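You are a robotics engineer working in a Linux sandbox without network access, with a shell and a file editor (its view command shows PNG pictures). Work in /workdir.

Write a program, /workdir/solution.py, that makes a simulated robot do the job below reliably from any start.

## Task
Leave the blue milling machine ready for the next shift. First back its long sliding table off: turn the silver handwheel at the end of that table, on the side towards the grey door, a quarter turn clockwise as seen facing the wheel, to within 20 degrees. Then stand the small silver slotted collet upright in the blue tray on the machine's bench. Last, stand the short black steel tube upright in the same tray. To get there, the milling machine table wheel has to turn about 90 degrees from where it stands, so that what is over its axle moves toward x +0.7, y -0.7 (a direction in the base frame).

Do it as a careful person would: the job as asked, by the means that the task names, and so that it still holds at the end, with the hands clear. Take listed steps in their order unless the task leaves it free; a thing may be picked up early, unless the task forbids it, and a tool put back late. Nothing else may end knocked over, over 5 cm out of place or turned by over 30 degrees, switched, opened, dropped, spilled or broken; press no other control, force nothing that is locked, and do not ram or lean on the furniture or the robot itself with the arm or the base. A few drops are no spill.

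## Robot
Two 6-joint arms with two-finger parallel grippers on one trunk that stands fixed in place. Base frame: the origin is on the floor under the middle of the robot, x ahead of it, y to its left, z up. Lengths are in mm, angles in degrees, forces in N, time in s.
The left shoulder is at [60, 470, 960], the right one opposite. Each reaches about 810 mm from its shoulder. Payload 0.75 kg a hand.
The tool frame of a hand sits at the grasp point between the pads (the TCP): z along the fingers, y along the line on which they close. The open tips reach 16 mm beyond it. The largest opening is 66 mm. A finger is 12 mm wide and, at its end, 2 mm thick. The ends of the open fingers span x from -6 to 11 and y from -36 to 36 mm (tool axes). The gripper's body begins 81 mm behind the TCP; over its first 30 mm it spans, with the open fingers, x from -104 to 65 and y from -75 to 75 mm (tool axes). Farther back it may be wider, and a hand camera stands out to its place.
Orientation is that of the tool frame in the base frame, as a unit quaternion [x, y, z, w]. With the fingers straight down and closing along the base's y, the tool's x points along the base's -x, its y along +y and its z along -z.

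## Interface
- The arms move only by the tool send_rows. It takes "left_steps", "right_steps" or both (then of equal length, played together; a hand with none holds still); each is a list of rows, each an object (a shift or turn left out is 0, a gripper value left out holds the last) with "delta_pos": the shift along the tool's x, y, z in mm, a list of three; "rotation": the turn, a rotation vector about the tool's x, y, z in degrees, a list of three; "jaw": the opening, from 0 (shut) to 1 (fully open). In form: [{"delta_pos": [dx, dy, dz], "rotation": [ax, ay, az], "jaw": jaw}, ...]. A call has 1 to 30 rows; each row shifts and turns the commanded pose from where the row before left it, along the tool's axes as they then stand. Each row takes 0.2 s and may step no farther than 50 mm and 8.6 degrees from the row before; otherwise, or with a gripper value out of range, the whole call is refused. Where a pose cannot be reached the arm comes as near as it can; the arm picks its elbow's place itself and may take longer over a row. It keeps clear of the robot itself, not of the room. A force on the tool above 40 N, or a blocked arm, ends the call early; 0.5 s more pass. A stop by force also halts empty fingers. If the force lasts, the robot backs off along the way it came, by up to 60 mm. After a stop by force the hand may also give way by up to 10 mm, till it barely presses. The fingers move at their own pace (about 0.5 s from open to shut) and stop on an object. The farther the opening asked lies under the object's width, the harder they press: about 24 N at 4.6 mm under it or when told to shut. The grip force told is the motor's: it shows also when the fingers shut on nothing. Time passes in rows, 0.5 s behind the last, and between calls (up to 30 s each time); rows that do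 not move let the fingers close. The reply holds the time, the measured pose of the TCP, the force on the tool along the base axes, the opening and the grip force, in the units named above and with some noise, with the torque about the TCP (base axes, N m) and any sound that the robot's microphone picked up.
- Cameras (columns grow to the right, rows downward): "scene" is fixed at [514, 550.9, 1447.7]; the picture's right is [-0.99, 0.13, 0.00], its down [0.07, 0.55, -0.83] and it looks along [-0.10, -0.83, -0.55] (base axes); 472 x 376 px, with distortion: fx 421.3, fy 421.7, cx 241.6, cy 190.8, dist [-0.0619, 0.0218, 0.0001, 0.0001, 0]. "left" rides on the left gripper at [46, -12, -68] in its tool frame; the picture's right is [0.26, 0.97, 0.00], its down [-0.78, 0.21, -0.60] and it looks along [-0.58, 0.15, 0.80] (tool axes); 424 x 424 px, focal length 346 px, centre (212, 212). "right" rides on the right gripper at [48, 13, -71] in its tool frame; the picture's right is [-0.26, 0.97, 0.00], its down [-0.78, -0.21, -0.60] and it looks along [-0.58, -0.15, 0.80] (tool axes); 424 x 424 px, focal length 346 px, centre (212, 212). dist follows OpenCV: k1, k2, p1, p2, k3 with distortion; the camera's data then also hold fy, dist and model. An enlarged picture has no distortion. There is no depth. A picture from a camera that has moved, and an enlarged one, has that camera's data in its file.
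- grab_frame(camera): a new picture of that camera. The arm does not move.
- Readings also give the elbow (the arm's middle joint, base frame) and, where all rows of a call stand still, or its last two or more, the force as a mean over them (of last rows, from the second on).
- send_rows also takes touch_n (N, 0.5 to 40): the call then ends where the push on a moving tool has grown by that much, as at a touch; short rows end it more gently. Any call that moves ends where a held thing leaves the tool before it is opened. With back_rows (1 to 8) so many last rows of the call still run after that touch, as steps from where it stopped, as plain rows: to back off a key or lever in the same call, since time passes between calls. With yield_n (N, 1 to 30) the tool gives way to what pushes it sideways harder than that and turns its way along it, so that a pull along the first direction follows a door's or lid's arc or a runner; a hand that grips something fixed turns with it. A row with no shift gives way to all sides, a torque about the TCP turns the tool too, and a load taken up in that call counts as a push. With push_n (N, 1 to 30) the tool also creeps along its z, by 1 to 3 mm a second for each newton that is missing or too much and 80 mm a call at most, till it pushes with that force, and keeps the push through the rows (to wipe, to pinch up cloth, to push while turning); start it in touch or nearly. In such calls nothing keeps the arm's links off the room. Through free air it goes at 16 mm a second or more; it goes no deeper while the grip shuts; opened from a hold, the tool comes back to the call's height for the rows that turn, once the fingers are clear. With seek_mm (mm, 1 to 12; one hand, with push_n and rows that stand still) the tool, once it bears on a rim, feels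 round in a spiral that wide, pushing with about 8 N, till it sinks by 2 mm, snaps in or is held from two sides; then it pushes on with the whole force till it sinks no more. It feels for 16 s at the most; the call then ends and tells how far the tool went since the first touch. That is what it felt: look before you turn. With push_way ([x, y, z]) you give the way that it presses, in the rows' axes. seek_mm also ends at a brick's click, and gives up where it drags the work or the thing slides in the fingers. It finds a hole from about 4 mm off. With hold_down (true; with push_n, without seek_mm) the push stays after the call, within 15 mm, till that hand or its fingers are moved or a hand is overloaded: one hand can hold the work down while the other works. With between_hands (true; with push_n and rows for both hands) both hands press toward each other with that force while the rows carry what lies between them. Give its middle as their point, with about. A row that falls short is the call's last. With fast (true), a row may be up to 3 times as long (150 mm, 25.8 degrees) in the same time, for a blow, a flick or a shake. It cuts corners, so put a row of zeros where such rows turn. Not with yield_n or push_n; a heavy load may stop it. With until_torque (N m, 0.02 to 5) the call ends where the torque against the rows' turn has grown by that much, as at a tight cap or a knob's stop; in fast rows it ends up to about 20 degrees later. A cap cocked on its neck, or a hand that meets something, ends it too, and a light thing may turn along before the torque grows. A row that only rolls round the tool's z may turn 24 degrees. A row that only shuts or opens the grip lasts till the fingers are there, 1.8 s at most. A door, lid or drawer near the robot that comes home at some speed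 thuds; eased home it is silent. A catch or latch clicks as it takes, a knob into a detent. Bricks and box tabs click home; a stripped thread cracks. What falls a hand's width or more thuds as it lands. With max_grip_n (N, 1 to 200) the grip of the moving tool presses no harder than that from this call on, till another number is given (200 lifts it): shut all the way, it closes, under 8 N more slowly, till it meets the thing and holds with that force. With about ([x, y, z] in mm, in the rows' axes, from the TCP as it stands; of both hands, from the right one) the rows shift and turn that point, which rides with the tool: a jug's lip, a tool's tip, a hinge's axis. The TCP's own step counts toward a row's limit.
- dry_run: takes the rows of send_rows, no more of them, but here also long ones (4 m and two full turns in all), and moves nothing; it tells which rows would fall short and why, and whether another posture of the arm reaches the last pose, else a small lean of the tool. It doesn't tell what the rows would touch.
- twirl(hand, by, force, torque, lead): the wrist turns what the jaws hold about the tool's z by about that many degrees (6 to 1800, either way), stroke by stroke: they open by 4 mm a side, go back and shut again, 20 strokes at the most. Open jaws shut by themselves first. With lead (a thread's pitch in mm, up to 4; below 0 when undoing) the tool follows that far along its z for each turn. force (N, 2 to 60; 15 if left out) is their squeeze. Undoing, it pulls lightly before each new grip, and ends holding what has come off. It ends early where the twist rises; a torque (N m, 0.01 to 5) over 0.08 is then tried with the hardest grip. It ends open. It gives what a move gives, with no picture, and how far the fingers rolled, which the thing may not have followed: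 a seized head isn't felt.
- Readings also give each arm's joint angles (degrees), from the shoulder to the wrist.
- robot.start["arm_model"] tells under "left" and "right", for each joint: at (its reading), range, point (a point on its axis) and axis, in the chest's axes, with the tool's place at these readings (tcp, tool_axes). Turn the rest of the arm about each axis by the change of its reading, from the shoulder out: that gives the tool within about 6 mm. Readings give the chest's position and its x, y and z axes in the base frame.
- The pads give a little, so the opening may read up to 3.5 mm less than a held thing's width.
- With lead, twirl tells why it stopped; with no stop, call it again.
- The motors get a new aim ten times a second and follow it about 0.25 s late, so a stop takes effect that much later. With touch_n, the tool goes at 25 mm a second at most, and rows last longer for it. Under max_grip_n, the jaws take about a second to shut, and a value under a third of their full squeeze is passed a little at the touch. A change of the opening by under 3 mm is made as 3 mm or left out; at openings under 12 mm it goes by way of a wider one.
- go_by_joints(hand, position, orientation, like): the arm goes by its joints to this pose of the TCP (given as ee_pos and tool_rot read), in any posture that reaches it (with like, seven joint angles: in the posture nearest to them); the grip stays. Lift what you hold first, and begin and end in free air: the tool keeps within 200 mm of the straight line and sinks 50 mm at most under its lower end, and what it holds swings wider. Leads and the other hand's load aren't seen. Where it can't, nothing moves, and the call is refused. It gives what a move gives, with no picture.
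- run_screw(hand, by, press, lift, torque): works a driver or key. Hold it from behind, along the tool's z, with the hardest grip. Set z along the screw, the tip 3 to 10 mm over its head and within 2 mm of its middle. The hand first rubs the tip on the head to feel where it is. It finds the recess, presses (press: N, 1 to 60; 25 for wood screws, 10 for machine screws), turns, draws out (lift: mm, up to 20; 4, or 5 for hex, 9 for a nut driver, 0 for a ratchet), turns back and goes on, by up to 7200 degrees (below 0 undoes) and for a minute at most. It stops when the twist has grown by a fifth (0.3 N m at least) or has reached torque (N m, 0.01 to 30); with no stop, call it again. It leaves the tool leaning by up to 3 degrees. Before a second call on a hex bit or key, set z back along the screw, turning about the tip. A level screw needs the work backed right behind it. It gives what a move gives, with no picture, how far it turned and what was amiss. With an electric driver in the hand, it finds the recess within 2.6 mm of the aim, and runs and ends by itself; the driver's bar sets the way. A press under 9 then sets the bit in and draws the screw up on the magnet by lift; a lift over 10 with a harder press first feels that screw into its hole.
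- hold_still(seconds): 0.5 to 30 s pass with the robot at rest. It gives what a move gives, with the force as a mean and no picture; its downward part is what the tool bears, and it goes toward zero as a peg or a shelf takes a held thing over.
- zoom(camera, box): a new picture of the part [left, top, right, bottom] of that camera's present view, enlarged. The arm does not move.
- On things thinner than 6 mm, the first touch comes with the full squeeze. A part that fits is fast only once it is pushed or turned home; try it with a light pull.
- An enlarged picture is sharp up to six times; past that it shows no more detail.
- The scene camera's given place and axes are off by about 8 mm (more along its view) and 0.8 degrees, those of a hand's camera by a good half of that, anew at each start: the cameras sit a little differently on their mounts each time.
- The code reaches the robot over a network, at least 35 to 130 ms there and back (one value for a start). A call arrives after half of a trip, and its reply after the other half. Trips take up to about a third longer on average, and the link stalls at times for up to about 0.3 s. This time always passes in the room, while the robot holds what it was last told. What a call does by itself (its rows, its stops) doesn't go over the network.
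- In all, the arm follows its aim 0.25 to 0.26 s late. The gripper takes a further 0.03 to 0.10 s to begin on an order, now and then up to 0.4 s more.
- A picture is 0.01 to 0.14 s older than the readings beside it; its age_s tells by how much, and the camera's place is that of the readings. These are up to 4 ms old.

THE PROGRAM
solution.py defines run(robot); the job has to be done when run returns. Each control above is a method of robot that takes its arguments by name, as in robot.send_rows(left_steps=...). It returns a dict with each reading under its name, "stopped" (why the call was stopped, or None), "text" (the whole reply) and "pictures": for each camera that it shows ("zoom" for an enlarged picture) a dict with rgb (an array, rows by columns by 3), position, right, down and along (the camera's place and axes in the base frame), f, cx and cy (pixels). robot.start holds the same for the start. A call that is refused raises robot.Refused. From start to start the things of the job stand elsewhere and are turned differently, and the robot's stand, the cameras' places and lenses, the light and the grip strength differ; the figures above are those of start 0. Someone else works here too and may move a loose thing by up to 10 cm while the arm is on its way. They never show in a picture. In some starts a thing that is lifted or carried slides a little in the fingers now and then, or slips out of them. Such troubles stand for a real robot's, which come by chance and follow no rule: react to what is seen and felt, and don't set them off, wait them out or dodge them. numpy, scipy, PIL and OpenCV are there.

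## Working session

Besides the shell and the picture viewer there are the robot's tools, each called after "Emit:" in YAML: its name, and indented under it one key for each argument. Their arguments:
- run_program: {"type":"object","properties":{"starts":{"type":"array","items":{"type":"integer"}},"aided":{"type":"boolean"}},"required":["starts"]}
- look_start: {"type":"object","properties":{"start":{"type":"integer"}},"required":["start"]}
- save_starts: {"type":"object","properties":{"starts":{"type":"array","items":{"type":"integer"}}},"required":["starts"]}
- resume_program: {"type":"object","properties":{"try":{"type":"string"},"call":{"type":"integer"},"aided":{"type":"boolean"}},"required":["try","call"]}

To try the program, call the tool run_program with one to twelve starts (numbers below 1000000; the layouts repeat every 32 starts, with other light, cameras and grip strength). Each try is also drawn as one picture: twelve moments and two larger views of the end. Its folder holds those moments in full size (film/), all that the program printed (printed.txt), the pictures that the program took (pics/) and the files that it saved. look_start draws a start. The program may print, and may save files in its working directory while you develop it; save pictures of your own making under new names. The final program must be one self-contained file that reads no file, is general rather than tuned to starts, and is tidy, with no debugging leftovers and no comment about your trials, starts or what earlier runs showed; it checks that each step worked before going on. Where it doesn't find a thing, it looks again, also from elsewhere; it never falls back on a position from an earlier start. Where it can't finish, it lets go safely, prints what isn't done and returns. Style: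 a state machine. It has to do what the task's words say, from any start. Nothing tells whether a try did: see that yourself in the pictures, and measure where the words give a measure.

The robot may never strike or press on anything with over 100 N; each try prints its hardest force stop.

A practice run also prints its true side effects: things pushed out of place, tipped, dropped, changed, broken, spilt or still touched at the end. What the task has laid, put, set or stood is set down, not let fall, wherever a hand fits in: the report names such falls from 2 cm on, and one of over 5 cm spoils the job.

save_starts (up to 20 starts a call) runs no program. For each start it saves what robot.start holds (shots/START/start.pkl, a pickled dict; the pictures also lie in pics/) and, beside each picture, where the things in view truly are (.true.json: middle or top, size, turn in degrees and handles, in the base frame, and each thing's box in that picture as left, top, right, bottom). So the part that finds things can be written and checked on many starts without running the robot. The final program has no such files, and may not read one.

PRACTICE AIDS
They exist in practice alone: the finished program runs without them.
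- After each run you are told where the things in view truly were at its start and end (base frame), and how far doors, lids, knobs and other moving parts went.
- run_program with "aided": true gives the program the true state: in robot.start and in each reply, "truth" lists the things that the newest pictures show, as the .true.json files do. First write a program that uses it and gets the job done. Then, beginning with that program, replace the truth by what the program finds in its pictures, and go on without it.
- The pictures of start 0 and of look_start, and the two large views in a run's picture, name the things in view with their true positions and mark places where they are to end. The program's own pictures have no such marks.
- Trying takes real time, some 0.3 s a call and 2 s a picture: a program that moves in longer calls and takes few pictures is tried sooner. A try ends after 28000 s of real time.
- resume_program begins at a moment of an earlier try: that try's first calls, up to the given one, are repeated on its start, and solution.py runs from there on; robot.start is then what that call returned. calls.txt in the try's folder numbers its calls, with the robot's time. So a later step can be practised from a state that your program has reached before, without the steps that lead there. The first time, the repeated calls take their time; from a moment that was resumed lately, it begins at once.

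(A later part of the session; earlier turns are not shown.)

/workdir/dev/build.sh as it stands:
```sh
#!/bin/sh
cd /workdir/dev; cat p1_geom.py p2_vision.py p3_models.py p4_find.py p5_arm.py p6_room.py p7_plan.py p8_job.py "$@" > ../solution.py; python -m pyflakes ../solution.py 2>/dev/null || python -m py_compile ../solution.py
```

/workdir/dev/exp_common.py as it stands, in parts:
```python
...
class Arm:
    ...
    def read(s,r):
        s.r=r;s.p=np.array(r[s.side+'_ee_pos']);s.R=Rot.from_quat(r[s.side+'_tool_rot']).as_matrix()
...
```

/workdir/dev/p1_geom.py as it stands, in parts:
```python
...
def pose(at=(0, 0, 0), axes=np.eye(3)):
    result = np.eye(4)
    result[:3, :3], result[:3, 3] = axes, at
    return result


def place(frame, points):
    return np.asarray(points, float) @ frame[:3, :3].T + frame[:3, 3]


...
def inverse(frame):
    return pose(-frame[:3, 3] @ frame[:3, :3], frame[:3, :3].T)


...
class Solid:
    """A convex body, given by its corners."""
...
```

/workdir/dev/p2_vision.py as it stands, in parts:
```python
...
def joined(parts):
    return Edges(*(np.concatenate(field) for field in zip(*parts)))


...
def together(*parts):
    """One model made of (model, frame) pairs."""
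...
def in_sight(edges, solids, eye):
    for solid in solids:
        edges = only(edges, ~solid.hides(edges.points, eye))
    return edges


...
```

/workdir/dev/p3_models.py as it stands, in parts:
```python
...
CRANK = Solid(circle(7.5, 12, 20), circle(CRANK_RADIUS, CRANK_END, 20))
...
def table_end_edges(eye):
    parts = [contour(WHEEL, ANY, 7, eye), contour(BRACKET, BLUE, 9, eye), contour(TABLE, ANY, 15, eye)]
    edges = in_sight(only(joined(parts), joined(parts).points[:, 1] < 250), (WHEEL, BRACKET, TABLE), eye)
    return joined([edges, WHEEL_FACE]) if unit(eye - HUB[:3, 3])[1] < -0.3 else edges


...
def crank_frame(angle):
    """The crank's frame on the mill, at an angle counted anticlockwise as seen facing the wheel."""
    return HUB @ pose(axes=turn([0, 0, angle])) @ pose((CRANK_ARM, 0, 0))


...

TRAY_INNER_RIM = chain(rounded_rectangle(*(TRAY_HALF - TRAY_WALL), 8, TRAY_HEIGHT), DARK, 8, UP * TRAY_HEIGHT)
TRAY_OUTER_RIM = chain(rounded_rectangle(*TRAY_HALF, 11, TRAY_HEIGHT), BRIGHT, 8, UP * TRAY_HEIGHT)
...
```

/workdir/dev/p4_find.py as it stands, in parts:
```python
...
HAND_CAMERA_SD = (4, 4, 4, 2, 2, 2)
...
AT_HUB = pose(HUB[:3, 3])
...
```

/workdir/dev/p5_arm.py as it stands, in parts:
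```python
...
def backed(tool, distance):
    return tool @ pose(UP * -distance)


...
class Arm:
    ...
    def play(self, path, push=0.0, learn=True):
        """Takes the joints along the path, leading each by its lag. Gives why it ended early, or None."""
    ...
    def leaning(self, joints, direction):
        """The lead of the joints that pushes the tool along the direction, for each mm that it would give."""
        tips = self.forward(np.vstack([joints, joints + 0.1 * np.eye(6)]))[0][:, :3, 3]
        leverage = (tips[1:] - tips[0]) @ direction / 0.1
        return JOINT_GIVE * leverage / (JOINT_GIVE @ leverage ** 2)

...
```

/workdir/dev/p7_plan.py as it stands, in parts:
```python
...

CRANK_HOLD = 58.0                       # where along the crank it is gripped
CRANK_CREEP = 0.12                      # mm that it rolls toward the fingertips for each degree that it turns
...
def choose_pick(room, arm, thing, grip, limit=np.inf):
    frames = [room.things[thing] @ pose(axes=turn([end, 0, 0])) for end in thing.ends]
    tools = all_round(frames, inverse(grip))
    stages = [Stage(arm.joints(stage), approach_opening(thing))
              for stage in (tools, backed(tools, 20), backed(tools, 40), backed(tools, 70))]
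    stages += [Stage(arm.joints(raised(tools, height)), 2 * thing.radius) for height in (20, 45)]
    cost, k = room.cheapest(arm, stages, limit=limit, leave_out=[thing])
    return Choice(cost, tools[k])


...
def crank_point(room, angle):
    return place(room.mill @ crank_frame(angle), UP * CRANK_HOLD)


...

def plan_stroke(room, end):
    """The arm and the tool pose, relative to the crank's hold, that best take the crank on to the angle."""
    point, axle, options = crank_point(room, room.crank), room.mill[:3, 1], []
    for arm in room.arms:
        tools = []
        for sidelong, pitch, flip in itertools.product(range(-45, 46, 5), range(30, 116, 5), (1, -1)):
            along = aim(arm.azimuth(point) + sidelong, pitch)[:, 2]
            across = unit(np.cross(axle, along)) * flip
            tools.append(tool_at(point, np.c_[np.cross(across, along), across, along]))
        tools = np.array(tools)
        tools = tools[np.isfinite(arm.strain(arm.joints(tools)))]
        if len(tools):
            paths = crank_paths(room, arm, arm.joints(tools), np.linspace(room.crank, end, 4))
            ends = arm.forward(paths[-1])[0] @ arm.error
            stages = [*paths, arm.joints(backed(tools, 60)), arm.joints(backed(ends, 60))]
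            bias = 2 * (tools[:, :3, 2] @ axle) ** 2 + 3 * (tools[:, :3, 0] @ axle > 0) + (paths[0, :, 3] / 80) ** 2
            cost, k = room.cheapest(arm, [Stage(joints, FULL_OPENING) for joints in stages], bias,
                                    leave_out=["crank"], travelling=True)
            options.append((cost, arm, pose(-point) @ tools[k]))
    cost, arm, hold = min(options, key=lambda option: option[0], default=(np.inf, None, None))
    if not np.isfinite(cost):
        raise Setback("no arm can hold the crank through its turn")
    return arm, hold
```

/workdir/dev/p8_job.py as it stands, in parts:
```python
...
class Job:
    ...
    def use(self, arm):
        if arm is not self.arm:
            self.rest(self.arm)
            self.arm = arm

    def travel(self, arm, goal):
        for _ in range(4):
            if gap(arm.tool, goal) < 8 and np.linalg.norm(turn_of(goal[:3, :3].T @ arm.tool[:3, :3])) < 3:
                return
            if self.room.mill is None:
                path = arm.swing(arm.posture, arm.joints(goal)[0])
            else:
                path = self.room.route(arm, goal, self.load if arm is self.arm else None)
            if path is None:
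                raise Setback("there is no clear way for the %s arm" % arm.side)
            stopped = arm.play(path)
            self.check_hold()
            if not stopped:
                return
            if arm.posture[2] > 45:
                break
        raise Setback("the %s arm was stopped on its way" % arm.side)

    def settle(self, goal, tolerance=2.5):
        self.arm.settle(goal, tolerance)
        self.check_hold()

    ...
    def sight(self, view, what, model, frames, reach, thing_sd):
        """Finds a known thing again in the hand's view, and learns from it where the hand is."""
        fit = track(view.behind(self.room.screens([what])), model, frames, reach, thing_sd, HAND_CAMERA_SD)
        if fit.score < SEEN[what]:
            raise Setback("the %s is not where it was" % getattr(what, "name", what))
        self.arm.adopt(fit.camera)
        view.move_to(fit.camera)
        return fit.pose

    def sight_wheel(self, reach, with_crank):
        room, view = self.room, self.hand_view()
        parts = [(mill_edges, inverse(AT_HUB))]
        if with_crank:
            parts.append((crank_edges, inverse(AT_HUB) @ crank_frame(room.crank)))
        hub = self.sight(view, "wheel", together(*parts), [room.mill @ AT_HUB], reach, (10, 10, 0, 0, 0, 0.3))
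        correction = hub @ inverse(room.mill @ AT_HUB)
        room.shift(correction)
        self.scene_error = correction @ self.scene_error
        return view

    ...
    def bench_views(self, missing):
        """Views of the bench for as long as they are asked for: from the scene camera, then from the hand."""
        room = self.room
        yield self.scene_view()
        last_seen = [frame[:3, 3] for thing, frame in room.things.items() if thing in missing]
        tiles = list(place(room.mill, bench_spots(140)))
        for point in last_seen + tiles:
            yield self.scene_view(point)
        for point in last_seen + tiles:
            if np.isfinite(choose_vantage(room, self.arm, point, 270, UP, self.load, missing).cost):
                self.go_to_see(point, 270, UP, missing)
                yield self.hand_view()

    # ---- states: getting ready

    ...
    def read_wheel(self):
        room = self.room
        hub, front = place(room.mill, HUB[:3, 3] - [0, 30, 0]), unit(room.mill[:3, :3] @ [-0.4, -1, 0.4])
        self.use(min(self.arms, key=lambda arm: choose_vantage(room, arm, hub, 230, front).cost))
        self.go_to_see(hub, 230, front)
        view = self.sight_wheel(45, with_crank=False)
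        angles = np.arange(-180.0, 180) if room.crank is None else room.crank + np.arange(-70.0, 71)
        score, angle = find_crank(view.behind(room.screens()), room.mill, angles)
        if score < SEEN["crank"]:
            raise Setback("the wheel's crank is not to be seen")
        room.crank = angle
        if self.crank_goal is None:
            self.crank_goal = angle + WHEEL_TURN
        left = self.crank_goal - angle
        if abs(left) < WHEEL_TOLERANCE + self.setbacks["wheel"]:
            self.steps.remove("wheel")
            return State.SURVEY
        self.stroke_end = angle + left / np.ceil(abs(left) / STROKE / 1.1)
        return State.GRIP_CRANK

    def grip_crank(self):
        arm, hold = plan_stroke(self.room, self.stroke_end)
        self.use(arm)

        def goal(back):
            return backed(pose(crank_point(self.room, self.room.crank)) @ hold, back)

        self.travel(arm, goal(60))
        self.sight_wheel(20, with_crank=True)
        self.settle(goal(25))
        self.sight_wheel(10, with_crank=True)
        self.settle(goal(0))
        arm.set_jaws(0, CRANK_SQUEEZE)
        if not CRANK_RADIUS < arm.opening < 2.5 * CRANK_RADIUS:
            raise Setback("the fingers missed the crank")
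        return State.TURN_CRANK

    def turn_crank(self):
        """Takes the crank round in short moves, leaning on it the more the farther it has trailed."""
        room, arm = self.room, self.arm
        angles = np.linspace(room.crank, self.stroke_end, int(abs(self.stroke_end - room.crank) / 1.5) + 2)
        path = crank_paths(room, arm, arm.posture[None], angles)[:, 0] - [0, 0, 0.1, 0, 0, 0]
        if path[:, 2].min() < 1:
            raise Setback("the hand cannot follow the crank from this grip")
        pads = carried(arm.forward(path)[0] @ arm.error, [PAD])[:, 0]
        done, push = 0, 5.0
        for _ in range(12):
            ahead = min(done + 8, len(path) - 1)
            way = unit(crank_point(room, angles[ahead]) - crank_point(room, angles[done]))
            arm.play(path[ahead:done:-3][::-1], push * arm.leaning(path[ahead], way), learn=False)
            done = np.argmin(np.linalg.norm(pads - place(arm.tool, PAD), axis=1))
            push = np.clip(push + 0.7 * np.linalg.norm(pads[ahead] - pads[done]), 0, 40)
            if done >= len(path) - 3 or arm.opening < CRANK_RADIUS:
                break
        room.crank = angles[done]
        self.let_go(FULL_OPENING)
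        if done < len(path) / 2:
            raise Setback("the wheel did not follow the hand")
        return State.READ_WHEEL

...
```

```bash
cd /workdir/runs; ls 012_start9 | head -20; cut -c1-230 012_start6/log.txt | head -32; echo; cut -c1-250 012_start9/log.txt | head -60; cat > /workdir/tools/ft.py <<'EOF'
import sys,cv2,numpy as np
d=sys.argv[1]; ns=[int(a) for a in sys.argv[2:]]
ims=[cv2.imread(f'/workdir/runs/{d}/f{n:03d}.jpg') for n in ns]; ims=[i for i in ims if i is not None]
cols=2 if len(ims)<=4 else 3 if len(ims)<=9 else 4
sc=1 if len(ims)<=4 else .85 if len(ims)<=9 else .66
ims=[cv2.resize(i,None,fx=sc,fy=sc,interpolation=cv2.INTER_AREA) for i in ims]
h=max(i.shape[0] for i in ims);w=max(i.shape[1] for i in ims); M=np.zeros((h*((len(ims)+cols-1)//cols),w*cols,3),np.uint8)
for k,i in enumerate(ims): M[h*(k//cols):h*(k//cols)+i.shape[0],w*(k%cols):w*(k%cols)+i.shape[1]]=i
cv2.imwrite('/workdir/view/t.png',M)
EOF
python /workdir/tools/ft.py 012_start9 1 2 3 4 5 6 7 8 9
```

```text
calls.txt
cases.pkl
f001.jpg
f002.jpg
f003.jpg
f004.jpg
f005.jpg
f006.jpg
f007.jpg
f008.jpg
f009.jpg
f010.jpg
f011.jpg
f012.jpg
f013.jpg
f014.jpg
f015.jpg
f016.jpg
f017.jpg
f018.jpg
PARK cpu 0 err [0. 0. 0.] [0. 0. 0.] mount 0.00
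      t 3.3 r 13 at [ 154.6 -666.5 1108. ] q [-64. 106.  96.  -1.  98.   0.] lead [ 0.1  0.6  0.5 -0.1 -0.1  0.3] F [ 4. -8.  9.] 66.0 0.1 [-0.0] 
      t 5.8 l 7 at [ 279.2  467.3 1106.4] q [  0. 106.  96.  -1.  98.   0.] lead [ 0.1  1.1  0.5 -0.1 -0.1  0. ] F [10. -0.  8.] 66.0 0.0 [-0.0] 
FIND_MILL cpu 1 err [0. 0. 0.] [0. 0. 0.] mount 0.77
  mill [ 683.4 -404.2    0. ] -45.32398501789036
READ_WHEEL cpu 9 err [0. 0. 0.] [0. 0. 0.] mount 0.77
      t 20.1 r 25 at [ 517.8 -482.2 1075. ] q [ -6.  69.  66.  12.  79. -41.] lead [-0.5 -0.1 -0.5  1.3 -0.2 -0.8] F [-16.   0.  -7.] 66.0 0.1 [-0.0] 
    #1 track model 0.66/0.46 at [ 685.8 -397.3 1050. ] moved [2.3 6.8 0. ] [0. 0. 0.] hand [-0.4 -1.1  5. ] [-1.3  1.  -1.6]
    #2 crank 0.71 -124.8
GRIP_CRANK cpu 10 err [-0.7 -0.7 -5.1] [1.  1.6 1.4] mount 0.77
      t 24.1 r 9 at [ 590.2 -414.6 1062.3] q [ 10.  65.  69. -13.  54. -38.] lead [-0.2 -0.1  0.1  0.8 -0.6 -0.1] F [ 2. -1.  5.] 66.0 0.0 [-0.0] 
    #3 track model 0.55/0.34 at [ 685.5 -396.1 1050. ] moved [-0.3  1.3  0. ] [ 0.  0. -0.] hand [ 0.  -0.2 -0.4] [-0.1 -0.1  0.5]
      t 26.6 r 5 at [ 609.4 -412.3 1034.5] q [  9.  62.  68. -13.  50. -37.] lead [-0.6 -0.4 -1.5  1.5  0.2 -0.5] F [-17.  -2.  -4.] 66.0 0.1 [-0.0] 
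      t 27.6 r 2 at [ 610.6 -412.6 1036.7] q [  9.  61.  67. -12.  51. -38.] lead [-0.5 -0.3 -1.2  1.1  0.2 -0.4] F [-19.  -3.  -6.] 66.0 0.0 [-0.0] 
    #4 track model none
  SETBACK the wheel is not where it was
RECOVER cpu 12 err [-0.5 -0.7 -4.7] [0.9 1.3 0.9] mount 0.77
READ_WHEEL cpu 12 err [-0.5 -0.7 -4.7] [0.9 1.3 0.9] mount 0.77
      t 30.7 r 9 at [ 522.9 -476.8 1083.2] q [ -7.  70.  66.  15.  77. -45.] lead [-0.7  1.6 -0.7  1.   0.5 -0.1] F [10.  0. -2.] 66.0 0.1 [-0.0] 
    #5 track model 0.66/0.47 at [ 685.5 -397.4 1050. ] moved [ 0.  -1.3  0. ] [0. 0. 0.] hand [-0.   0.2  0.2] [-0.   0.4 -0.3]
    #6 crank 0.71 -124.4
GRIP_CRANK cpu 13 err [-0.7 -0.5 -4.8] [0.8 1.7 1.2] mount 0.77
      t 34.4 r 9 at [ 590.3 -413.6 1061.7] q [ 10.  66.  69. -12.  54. -38.] lead [-0.4 -0.2 -0.3  1.2 -0.  -0.2] F [2. 0. 7.] 66.0 0.0 [-0.0] 
    #7 track model 0.56/0.35 at [ 685.5 -396.2 1050. ] moved [-0.   1.2  0. ] [ 0.  0. -0.] hand [ 0.  -0.2 -0. ] [-0.  -0.2  0.4]
      t 36.7 r 5 at [ 610.4 -414.  1034.6] q [  9.  61.  67. -12.  51. -37.] lead [-0.7 -0.1 -0.9  1.5 -0.4 -0.5] F [-17.  -2.  -4.] 66.0 0.1 [-0.0] 
    #8 track model none
  SETBACK the wheel is not where it was
RECOVER cpu 14 err [-0.5 -0.6 -4.8] [0.9 1.4 0.9] mount 0.77
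READ_WHEEL cpu 14 err [-0.5 -0.6 -4.8] [0.9 1.4 0.9] mount 0.77
      t 39.8 r 9 at [ 521.9 -476.5 1081.4] q [ -7.  69.  66.  16.  77. -45.] lead [-0.7  1.8 -0.5  1.2  0.2 -0.5] F [-0.  2. -8.] 66.0 0.1 [-0.0] 
    #9 track model 0.67/0.47 at [ 685.5 -397.3 1050. ] moved [ 0. -1.  0.] [0. 0. 0.] hand [-0.   0.2 -0.1] [ 0.   0.3 -0.3]
    #10 crank 0.71 -124.2

PARK cpu 0 err [0. 0. 0.] [0. 0. 0.] mount 0.00
      t 2.3 r 8 at [ 231.5 -337.2 1107.3] q [ 39. 106.  96.  -1.  98.   1.] lead [-0.2  0.6  0.3 -0.   0.1 -0.6] F [12.  6.  8.] 66.0 0.1 [-0.0] 
      t 6.0 l 14 at [ 161.2  279.9 1107.6] q [-61. 107.  96.  -1.  98.   1.] lead [-0.1 -0.  -0.1 -0.1  0.   0.1] F [  5. -10.  10.] 66.0 0.0 [-0.0] 
FIND_MILL cpu 1 err [0. 0. 0.] [0. 0. 0.] mount 0.76
  mill [ 806.  -142.1    0. ] -0.5901658803586612
READ_WHEEL cpu 7 err [0. 0. 0.] [0. 0. 0.] mount 0.76
      t 18.8 r 27 at [ 695.8 -261.6  995.4] q [  9.  35.  38.  39.  54. -56.] lead [-0.  -0.4 -0.9 -0.1 -0.4 -0.1] F [-26.  -4.  -2.] 66.0 0.1 [-0.0] 
    #1 track model 0.60/0.34 at [ 810.3 -150.6 1050. ] moved [ 4.3 -8.5  0. ] [0.  0.  0.1] hand [-0.7  1.4 -5.6] [ 0.7  4.1 -2.1]
    #2 crank 0.74 -125.1
GRIP_CRANK cpu 8 err [3.9 1.4 4.1] [-0.7  2.   4.1] mount 0.76
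      t 24.4 r 18 at [ 726.2 -215.5 1024.7] q [ 25.  40.  52. -56.  15. -30.] lead [-0.   2.8  1.  -1.4 -1.   0.9] F [21. 13. -6.] 66.0 0.0 [-0.0] 
    #3 track model 0.49/0.33 at [ 809.7 -150.  1050. ] moved [-0.6  0.6  0. ] [0. 0. 0.] hand [ 0.1 -0.1 -1.3] [-0.3  0.2 -0.2]
      t 26.7 r 5 at [ 755.9 -209.6 1025.7] q [ 24.  33.  39. -41.  17. -46.] lead [-0.2 -0.   0.1 -1.1 -0.6  1. ] F [-10.  -5.   3.] 66.0 0.0 [-0.0] 
      t 27.6 r 2 at [ 755.7 -208.9 1022.6] q [ 24.  33.  40. -42.  17. -45.] lead [-0.3  0.7  1.2 -0.6 -1.   0.4] F [8. 6. 4.] 66.0 0.1 [-0.0] 
    #4 track model 0.31/0.30 at [ 813.1 -141.9 1050. ] moved [3.3 8.1 0. ] [ 0.  0. -0.] hand [-0.5 -1.3 -1.3] [ 0.9 -0.7  2. ]
      t 29.8 r 5 at [ 783.5 -201.1 1012.9] q [ 24.  20.  16. -31.  28. -58.] lead [ 0.2  0.  -0.1 -0.3 -0.2  0.3] F [-27. -17.  -1.] 66.0 0.1 [-0.0] 
      t 30.7 r 2 at [ 783.  -198.5 1015.5] q [ 24.  20.  15. -30.  28. -59.] lead [ 0.2  1.1  0.7 -0.9 -0.5  0.9] F [-6. -5. -0.] 66.0 0.0 [-0.0] 
      t 35.4 r 3 at [ 781.4 -196.2 1014.8] q [ 25.  19.  14. -29.  29. -59.] lead [ 0.   1.3  1.4 -1.9 -1.4  1.3] F [-24. -15.   0.] 16.5 9.9 [0.5] 
TURN_CRANK cpu 10 err [5.2 4.  4.3] [-0.2  0.1  4.1] mount 0.82
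      t 36.9 r 4 at [ 773.9 -195.6 1021.7] q [ 25.  20.  14. -29.  33. -59.] lead [ 0.3  2.9  0.5 -0.7 -0.3  1.1] F [ 9.  2. -6.] 16.1 9.9 [14.2] 
      t 38.5 r 4 at [ 767.9 -195.9 1030.7] q [ 26.  22.  14. -28.  36. -59.] lead [ 0.4  2.7  1.3 -1.2 -0.   1. ] F [-28. -17.  -7.] 15.8 10.0 [28.2] ['stopped in row 4 (right hand): the force on the tool passed its limit at 40 N (the readings are fr
      t 39.5 r 4 at [ 766.7 -196.1 1032.7] q [ 26.  23.  15. -30.  35. -58.] lead [ 0.6  3.  -0.5 -0.   2.6 -0.4] F [-17. -10.  -4.] 16.1 10.3 [31.1] ['stopped in row 3 (right hand): the force on the tool passed its limit at 40 N (the readings are fr
      t 40.8 r 4 at [ 765.6 -196.3 1035. ] q [ 26.  23.  15. -30.  36. -58.] lead [ 0.5  3.7 -0.5  0.7  1.8 -0.6] F [9. 5. 2.] 16.3 10.3 [34.2] ['stopped in row 4 (right hand): the force on the tool passed its limit at 40 N (the readings are from aft
      t 42.0 r 5 at [ 765.6 -196.3 1035.7] q [ 26.  23.  15. -30.  36. -58.] lead [ 0.6  4.  -1.1  0.7  2.3 -0.5] F [17. 12.  2.] 16.3 10.1 [35.4] ['stopped in row 4 (right hand): the force on the tool passed its limit at 40 N (the readings are from 
      t 43.4 r 4 at [ 761.9 -196.4 1058.3] q [ 26.  23.  12. -29.  39. -59.] lead [ 0.5  4.   2.  -1.2 -0.8  1.1] F [ 21.   8. -11.] 16.7 12.1 [61.6] 
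      t 44.2 r 2 at [ 762.3 -196.6 1057.8] q [ 26.  23.  12. -29.  38. -59.] lead [ 0.1  1.   0.5 -0.8 -0.2  0.7] F [-6. -5. -3.] 16.7 12.7 [61.5] ['stopped in row 2 (right hand): the force on the tool passed its limit at 40 N (the readings are from 
      t 45.8 r 3 at [ 762.  -196.8 1061.3] q [ 26.  23.  11. -28.  39. -60.] lead [ 0.   0.1  0.8 -0.4 -0.5  0.4] F [11.  6.  4.] 66.0 0.1 [61.5] 
      t 48.2 r 9 at [ 699.8 -204.5 1088.3] q [ 29.  45.  47. -45.  28. -40.] lead [-0.   1.5 -0.   1.5 -0.3 -1.4] F [25. 15.  2.] 66.0 0.1 [61.5] 
      t 49.3 r 3 at [ 699.6 -204.4 1088.5] q [ 29.  45.  47. -45.  28. -40.] lead [-0.   1.4 -0.1  1.6 -0.3 -1.4] F [24. 13.  2.] 66.0 0.0 [61.5] 
READ_WHEEL cpu 10 err [5.2 4.  4.3] [-0.2  0.1  4.1] mount 0.82
      t 53.3 r 17 at [ 644.7 -310.9 1024.8] q [  6.  47.  46.  31.  63. -56.] lead [ 0.1  1.1 -1.1 -0.6  0.7  0.5] F [ 6.  2. -7.] 66.0 0.0 [61.5] 
    #5 track model 0.54/0.41 at [ 809.6 -148.6 1050. ] moved [-3.4 -6.7  0. ] [0. 0. 0.] hand [0.5 1.1 0.7] [-0.7  1.6  0.2]
    #6 crank 0.82 -186.5
GRIP_CRANK cpu 11 err [3.8 4.2 4.5] [-1.   1.6  4.5] mount 0.82
      t 58.7 r 18 at [ 700.9 -209.4 1085.2] q [ 28.  46.  52. -57.  24. -30.] lead [-0.1 -1.4 -0.3  1.9 -0.2 -1.7] F [3. 2. 5.] 66.0 0.1 [61.5] 
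    #7 track model 0.51/0.31 at [ 808.4 -149.3 1050. ] moved [-1.2 -0.7  0. ] [0. 0. 0.] hand [0.2 0.1 2.9] [-1.   0.1 -0.1]
      t 61.2 r 6 at [ 733.6 -205.5 1066.5] q [ 27.  38.  41. -49.  24. -38.] lead [-0.3 -1.3 -1.1  1.5  0.3 -1.4] F [-19. -10.  -1.] 66.0 0.0 [61.5] 
    #8 track model none
  SETBACK the wheel is not where it was
RECOVER cpu 12 err [3.8 1.4 3.8] [-1.1  2.   3.6] mount 0.82
READ_WHEEL cpu 12 err [3.8 1.4 3.8] [-1.1  2.   3.6] mount 0.82
      t 66.6 r 21 at [ 698.8 -262.7 1004. ] q [  9.  37.  40.  43.  51. -63.] lead [-0.3 -1.2 -0.7 -0.2  0.7  0.1] F [-29.  -2.  -4.] 66.0 0.0 [61.5] 
    #9 track model 0.60/0.31 at [ 810.5 -152.  1050. ] moved [ 2.  -2.7  0. ] [0. 0. 0.] hand [-0.3  0.4 -0.4] [ 0.4  0.1 -0.5]
    #10 crank 0.77 -186.5
GRIP_CRANK cpu 13 err [4.  1.9 4.2] [-0.9  1.7  4.2] mount 0.82
      t 71.7 r 17 at [ 705.5 -214.3 1072. ] q [ 27.  45.  52. -56.  23. -30.] lead [ 0.1  1.2 -0.2  0.5  0.1 -0.8] F [20. 11. -3.] 66.0 0.2 [61.5] 
    #11 track model 0.54/0.34 at [ 809.1 -151.1 1050. ] moved [-1.3  0.9  0. ] [0. 0. 0.] hand [ 0.2 -0.1  0. ] [-1.  -0.3 -0.4]
      t 74.0 r 5 at [ 734.2 -209.3 1067.2] q [ 26.  38.  41. -47.  25. -39.] lead [-0.4 -1.4 -1.1  1.8  0.2 -1.8] F [-24. -14.  -2.] 66.0 0.1 [61.5] 
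    #12 track model none
  SETBACK the wheel is not where it was
RECOVER cpu 15 err [4.2 1.8 4.4] [-0.8  2.5  3.3] mount 0.82
READ_WHEEL cpu 15 err [4.2 1.8 4.4] [-0.8  2.5  3.3] mount 0.82
      t 79.5 r 21 at [ 698.6 -265.9 1004.1] q [  8.  37.  41.  44.  51. -64.] lead [-0.1 -1.3 -0.9 -0.4  0.4  0.3] F [-19.  -2.  -1.] 66.0 0.1 [61.5] 
    #13 track model 0.59/0.30 at [ 810.7 -151.5 1050. ] moved [ 1.6 -0.4  0. ] [0. 0. 0.] hand [-0.2  0.1  0.5] [ 1.1  0.1 -0.3]
    #14 crank 0.77 -186.6
GRIP_CRANK cpu 16 err [3.8 2.  4. ] [-1.   1.7  4.1] mount 0.82
      t 84.6 r 17 at [ 704.7 -212.2 1074.7] q [ 28.  45.  52. -57.  23. -30.] lead [ 0.1  1.1 -0.6  1.6  0.1 -1.5] F [20. 12. -1.] 66.0 0.0 [61.5] 
    #15 track model 0.53/0.33 at [ 808.9 -150.8 1050. ] moved [-1.7  0.8  0. ] [0. 0. 0.] hand [ 0.3 -0.1  0.3] [-1.  -0.3 -0.4]
      t 86.8 r 5 at [ 735.1 -208.4 1066. ] q [ 26.  38.  41. -47.  24. -40.] lead [-0.2 -1.4 -1.2  1.6  0.5 -1.2] F [-23. -14.  -2.] 66.0 0.0 [61.5] 
    #16 track model none
```

View /workdir/view/t.png

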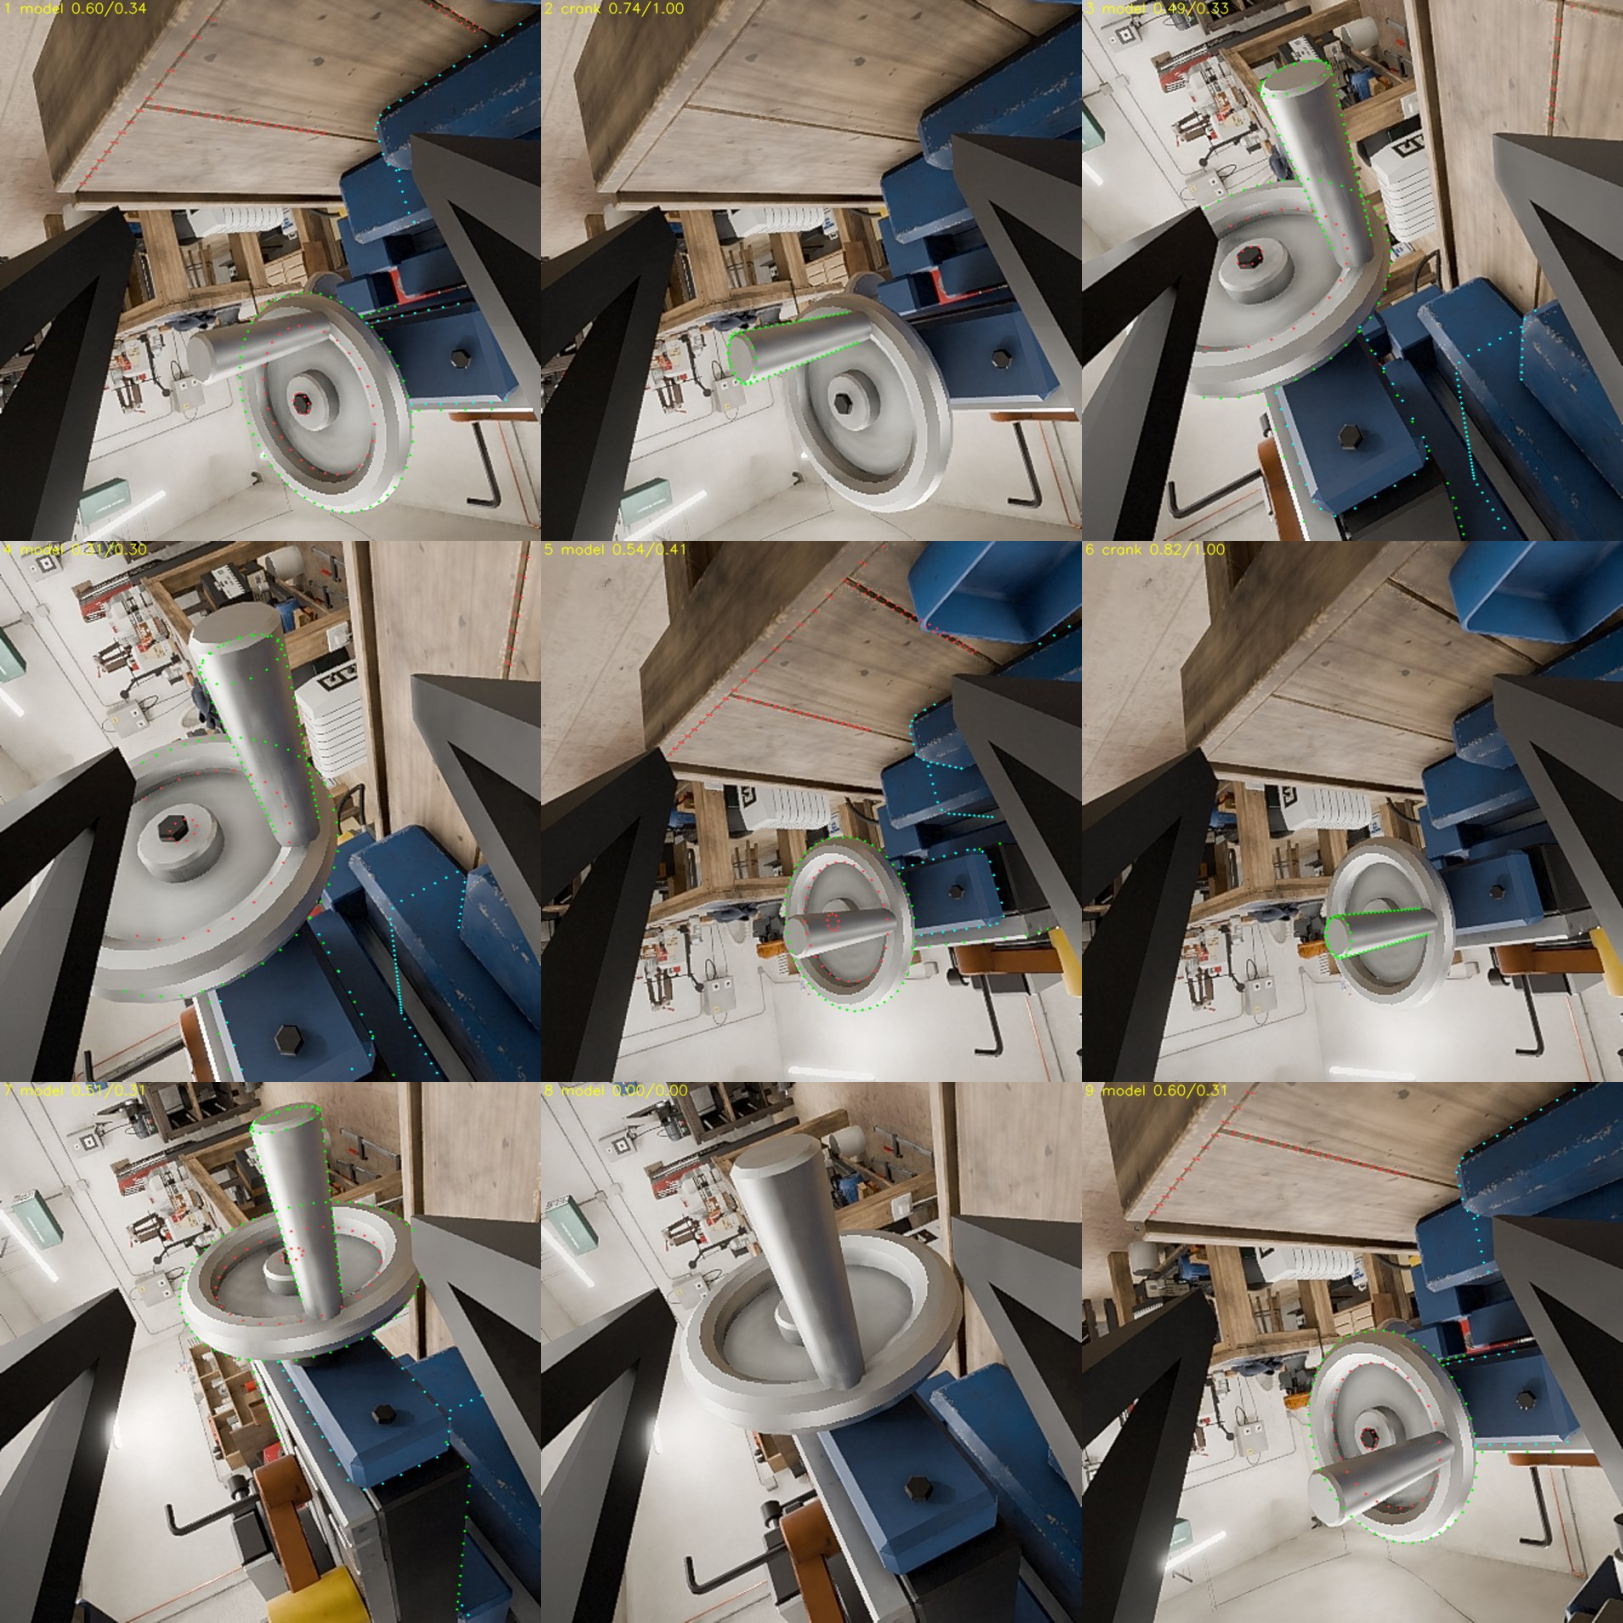

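```bash
cd /workdir/dev && python - <<'EOF'
s=open('p8_job.py').read()
s=s.replace('''        parts = [(mill_edges, inverse(AT_HUB))]
        if with_crank:
            parts.append((crank_edges, inverse(AT_HUB) @ crank_frame(room.crank)))
        hub = self.sight(view, "wheel", together(*parts), [room.mill @ AT_HUB], reach, (10, 10, 0, 0, 0, 0.3))
''','''        model = together((wheel_edges(room.crank) if close else mill_edges, inverse(AT_HUB)))
        hub = self.sight(view, "wheel", model, [room.mill @ AT_HUB], reach, (reach / 4, reach / 4, 0, 0, 0, 0.3))
''')
s=s.replace("def sight_wheel(self, reach, with_crank):","def sight_wheel(self, reach, close=True):")
s=s.replace("self.sight_wheel(45, with_crank=False)","self.sight_wheel(45, close=False)").replace(", with_crank=True","")
s=s.replace("frames, reach, thing_sd, HAND_CAMERA_SD)","frames, reach, thing_sd, HAND_CAMERA_SD,\n                    least_share=0.12 if what == \"wheel\" else 0.25)")
s=s.replace('''        arm, hold = plan_stroke(self.room, self.stroke_end)
        self.use(arm)

        def goal(back):
            return backed(pose(crank_point(self.room, self.room.crank)) @ hold, back)

        self.travel(arm, goal(60))
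        self.sight_wheel(20)
        self.settle(goal(25))
        self.sight_wheel(10)
        self.settle(goal(0))
''','''        room = self.room
        arm, hold = plan_stroke(room, self.arms, self.stroke_end)
        self.use(arm)
        self.travel(arm, backed(hold, 60))
        self.sight_wheel(20)
        hold = plan_stroke(room, [arm], self.stroke_end)[1]
        self.travel(arm, backed(hold, 60))
        self.settle(backed(hold, 25))
        mill = room.mill
        self.sight_wheel(10)
        self.settle(room.mill @ inverse(mill) @ hold)
''')
s=s.replace('''            arm.play(path[ahead:done:-3][::-1], push * arm.leaning(path[ahead], way), learn=False)
''','''            stopped = arm.play(path[ahead:done:-3][::-1], push * arm.leaning(path[ahead], way), learn=False)
''')
s=s.replace('''            push = np.clip(push + 0.7 * np.linalg.norm(pads[ahead] - pads[done]), 0, 40)
''','''            if not stopped:
                push = np.clip(push + 0.7 * (ahead - done) * np.linalg.norm(pads[1] - pads[0]), 0, 35)
''')
open('p8_job.py','w').write(s)
s=open('p7_plan.py').read()
s=s.replace('''def plan_stroke(room, end):
    """The arm and the tool pose, relative to the crank's hold, that best take the crank on to the angle."""''','''def plan_stroke(room, arms, end):
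    """The arm and the tool pose at the crank that best take it on to the angle."""''')
s=s.replace('''[]
    for arm in room.arms:
        tools = []''','''[]
    for arm in arms:
        tools = []''').replace("pose(-point) @ tools[k]","tools[k]").replace("CRANK_HOLD = 58.0","CRANK_HOLD = 63.0")
open('p7_plan.py','w').write(s)
s=open('p3_models.py').read()
s=s.replace('''TRAY_INNER_RIM =''','''def wheel_edges(angle):
    """The model of the table's end with the crank at the angle."""
    crank = crank_frame(angle)
    handle, body = together((crank_edges, crank)), Solid(place(crank, CRANK.corners))
    return lambda eye: joined([handle(eye), in_sight(table_end_edges(eye), [body], eye)])


TRAY_INNER_RIM =''',1)
open('p3_models.py','w').write(s)
EOF
./build.sh log.py
```

```text
(no output)
```

Emit:
run_program:
  starts: [6,9]
  aided: true

```text
start 6: the program ran to its end; ended at 154 s after 82 calls; force stops 0; side effects: collet is still touched; picture: runs/013_start6/film.png
truly, at the start (base frame, mm): milling machine table wheel middle [676.0, -395.0, 1046.0], turned to -0.0 degrees (shut -7200.0, open 7200.0); collet middle [443.0, 34.0, 867.0], turned 135.0 degrees; out tray top [513.0, -240.0, 855.0], turned 130.0 degrees; steel spacer middle [448.0, -21.0, 880.0], turned 140.0 degrees
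truly, at the end (base frame, mm): milling machine table wheel middle [675.0, -395.0, 1053.0], turned to 91.5 degrees (shut -7200.0, open 7200.0); collet middle [546.0, -252.0, 928.0], turned 69.0 degrees; steel spacer middle [448.0, -21.0, 880.0], turned 140.0 degrees; dispatch tray middle [514.0, -240.0, 871.0], turned 130.0 degrees; mill drawer unit chucks drawer middle [571.0, 52.0, 641.0], slid to 0.0 (shut 0.0, open 257.0); milling machine table middle [955.0, -130.0, 1056.0], slid to 0.8 (shut -60.0, open 60.0); milling machine saddle middle [969.0, -120.0, 991.0], slid to -0.0 (shut -20.0, open 40.0)
truly, parts that move: milling machine table wheel turns from -7200 (shut) to 7200 (open) degrees: -0 at the start, -2.4 to 91.6 on the way, 91.5 at the end; milling machine cross wheel turns from -2400 (shut) to 4800 (open) degrees: -0 at the start, -0 to -0 on the way, -0 at the end; milling machine table slides from -60 (shut) to 60 (open) mm: -0 at the start, -0 to 0.8 on the way, 0.8 at the end; milling machine vice jaw slides from -1 (shut) to 46 (open) mm: 0 at the start, 0 to 0 on the way, 0 at the end; mill drawer unit chucks drawer slides from 0 (shut) to 257 (open) mm: 0 at the start, 0 to 0 on the way, 0 at the end; mill drawer unit parallels drawer slides from 0 (shut) to 257 (open) mm: 0 at the start, 0 to 0 on the way, 0 at the end; milling machine saddle slides from -20 (shut) to 40 (open) mm: -0 at the start, -0 to -0 on the way, -0 at the end
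SET_DOWN: the tray is not where it was
SET_DOWN: the tray is not where it was
SET_DOWN: the tray is not where it was
SET_DOWN: the tray is not where it was
SET_DOWN: the tray is not where it was
SET_DOWN: the tray is not where it was
SET_DOWN: the tray is not where it was
SET_DOWN: the tray is not where it was
Not done: ['collet', 'tube']
end: setbacks 8 cpu 47 {'tube': array([457., -24., 880.]), 'collet': array([ 543., -257.,  925.])}

start 9: the program ran to its end; ended at 214 s after 119 calls; force stops 7, the hardest at 40 N; side effects: collet is still touched; picture: runs/013_start9/film.png
truly, at the start (base frame, mm): milling machine table wheel middle [807.0, -152.0, 1046.0], turned to -0.0 degrees (shut -7200.0, open 7200.0); collet middle [379.0, -128.0, 867.0], turned 77.0 degrees; out tray top [611.0, -129.0, 855.0], turned 18.0 degrees; steel spacer middle [373.0, -17.0, 880.0], turned 88.0 degrees; dispatch tray middle [611.0, -129.0, 871.0], turned 18.0 degrees
truly, at the end (base frame, mm): milling machine table wheel middle [806.0, -152.0, 1052.0], turned to 85.9 degrees (shut -7200.0, open 7200.0); collet middle [583.0, -139.0, 927.0], turned 68.0 degrees; out tray top [611.0, -129.0, 855.0], turned 18.0 degrees; steel spacer middle [373.0, -17.0, 880.0], turned 88.0 degrees; dispatch tray middle [611.0, -129.0, 871.0], turned 18.0 degrees; mill drawer unit chucks drawer middle [417.0, 90.0, 641.0], slid to 0.0 (shut 0.0, open 257.0)
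truly, parts that move: milling machine table wheel turns from -7200 (shut) to 7200 (open) degrees: -0 at the start, -0 to 85.9 on the way, 85.9 at the end; milling machine table slides from -60 (shut) to 60 (open) mm: -0 at the start, -0 to 0.7 on the way, 0.7 at the end; mill drawer unit chucks drawer slides from 0 (shut) to 257 (open) mm: 0 at the start, 0 to 0 on the way, 0 at the end; mill drawer unit parallels drawer slides from 0 (shut) to 257 (open) mm: 0 at the start, 0 to 0 on the way, 0 at the end
  stop: 43.3 stopped in row 2 (right hand): the force on the tool passed its limit  [ 27.  28.  29. -59.  31. -31.]
  stop: 44.5 stopped in row 3 (right hand): the force on the tool passed its limit  [ 27.  28.  29. -59.  31. -31.]
  stop: 45.5 stopped in row 3 (right hand): the force on the tool passed its limit  [ 27.  28.  30. -61.  30. -29.]
  stop: 79.4 stopped in row 4 (right hand): the force on the tool passed its limit  [ 21.  31.  28. -11.  26. -74.]
  stop: 80.5 stopped in row 3 (right hand): the force on the tool passed its limit  [ 22.  32.  29. -12.  25. -73.]
  stop: 86.0 stopped in row 3 (right hand): the force on the tool passed its limit  [ 21.  32.  28. -11.  23. -75.]
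  stop: 87.2 stopped in row 4 (right hand): the force on the tool passed its limit  [ 21.  32.  28. -12.  22. -75.]
  stop: 131.8 stopped in row 6 (right hand): the held thing left the tool; the comma [ 55.  65.  91. -23.  46.  54.]
GRASP: the collet has left the fingers
GRASP: the collet is not where it was
SET_DOWN: the tray is not where it was
SET_DOWN: the tray is not where it was
SET_DOWN: the tray is not where it was
SET_DOWN: the tray is not where it was
SET_DOWN: the tray is not where it was
SET_DOWN: the tray is not where it was
Not done: ['collet', 'tube']
end: setbacks 8 cpu 53 {'tube': array([372., -12., 880.]), 'collet': array([ 580., -138.,  928.])}
```

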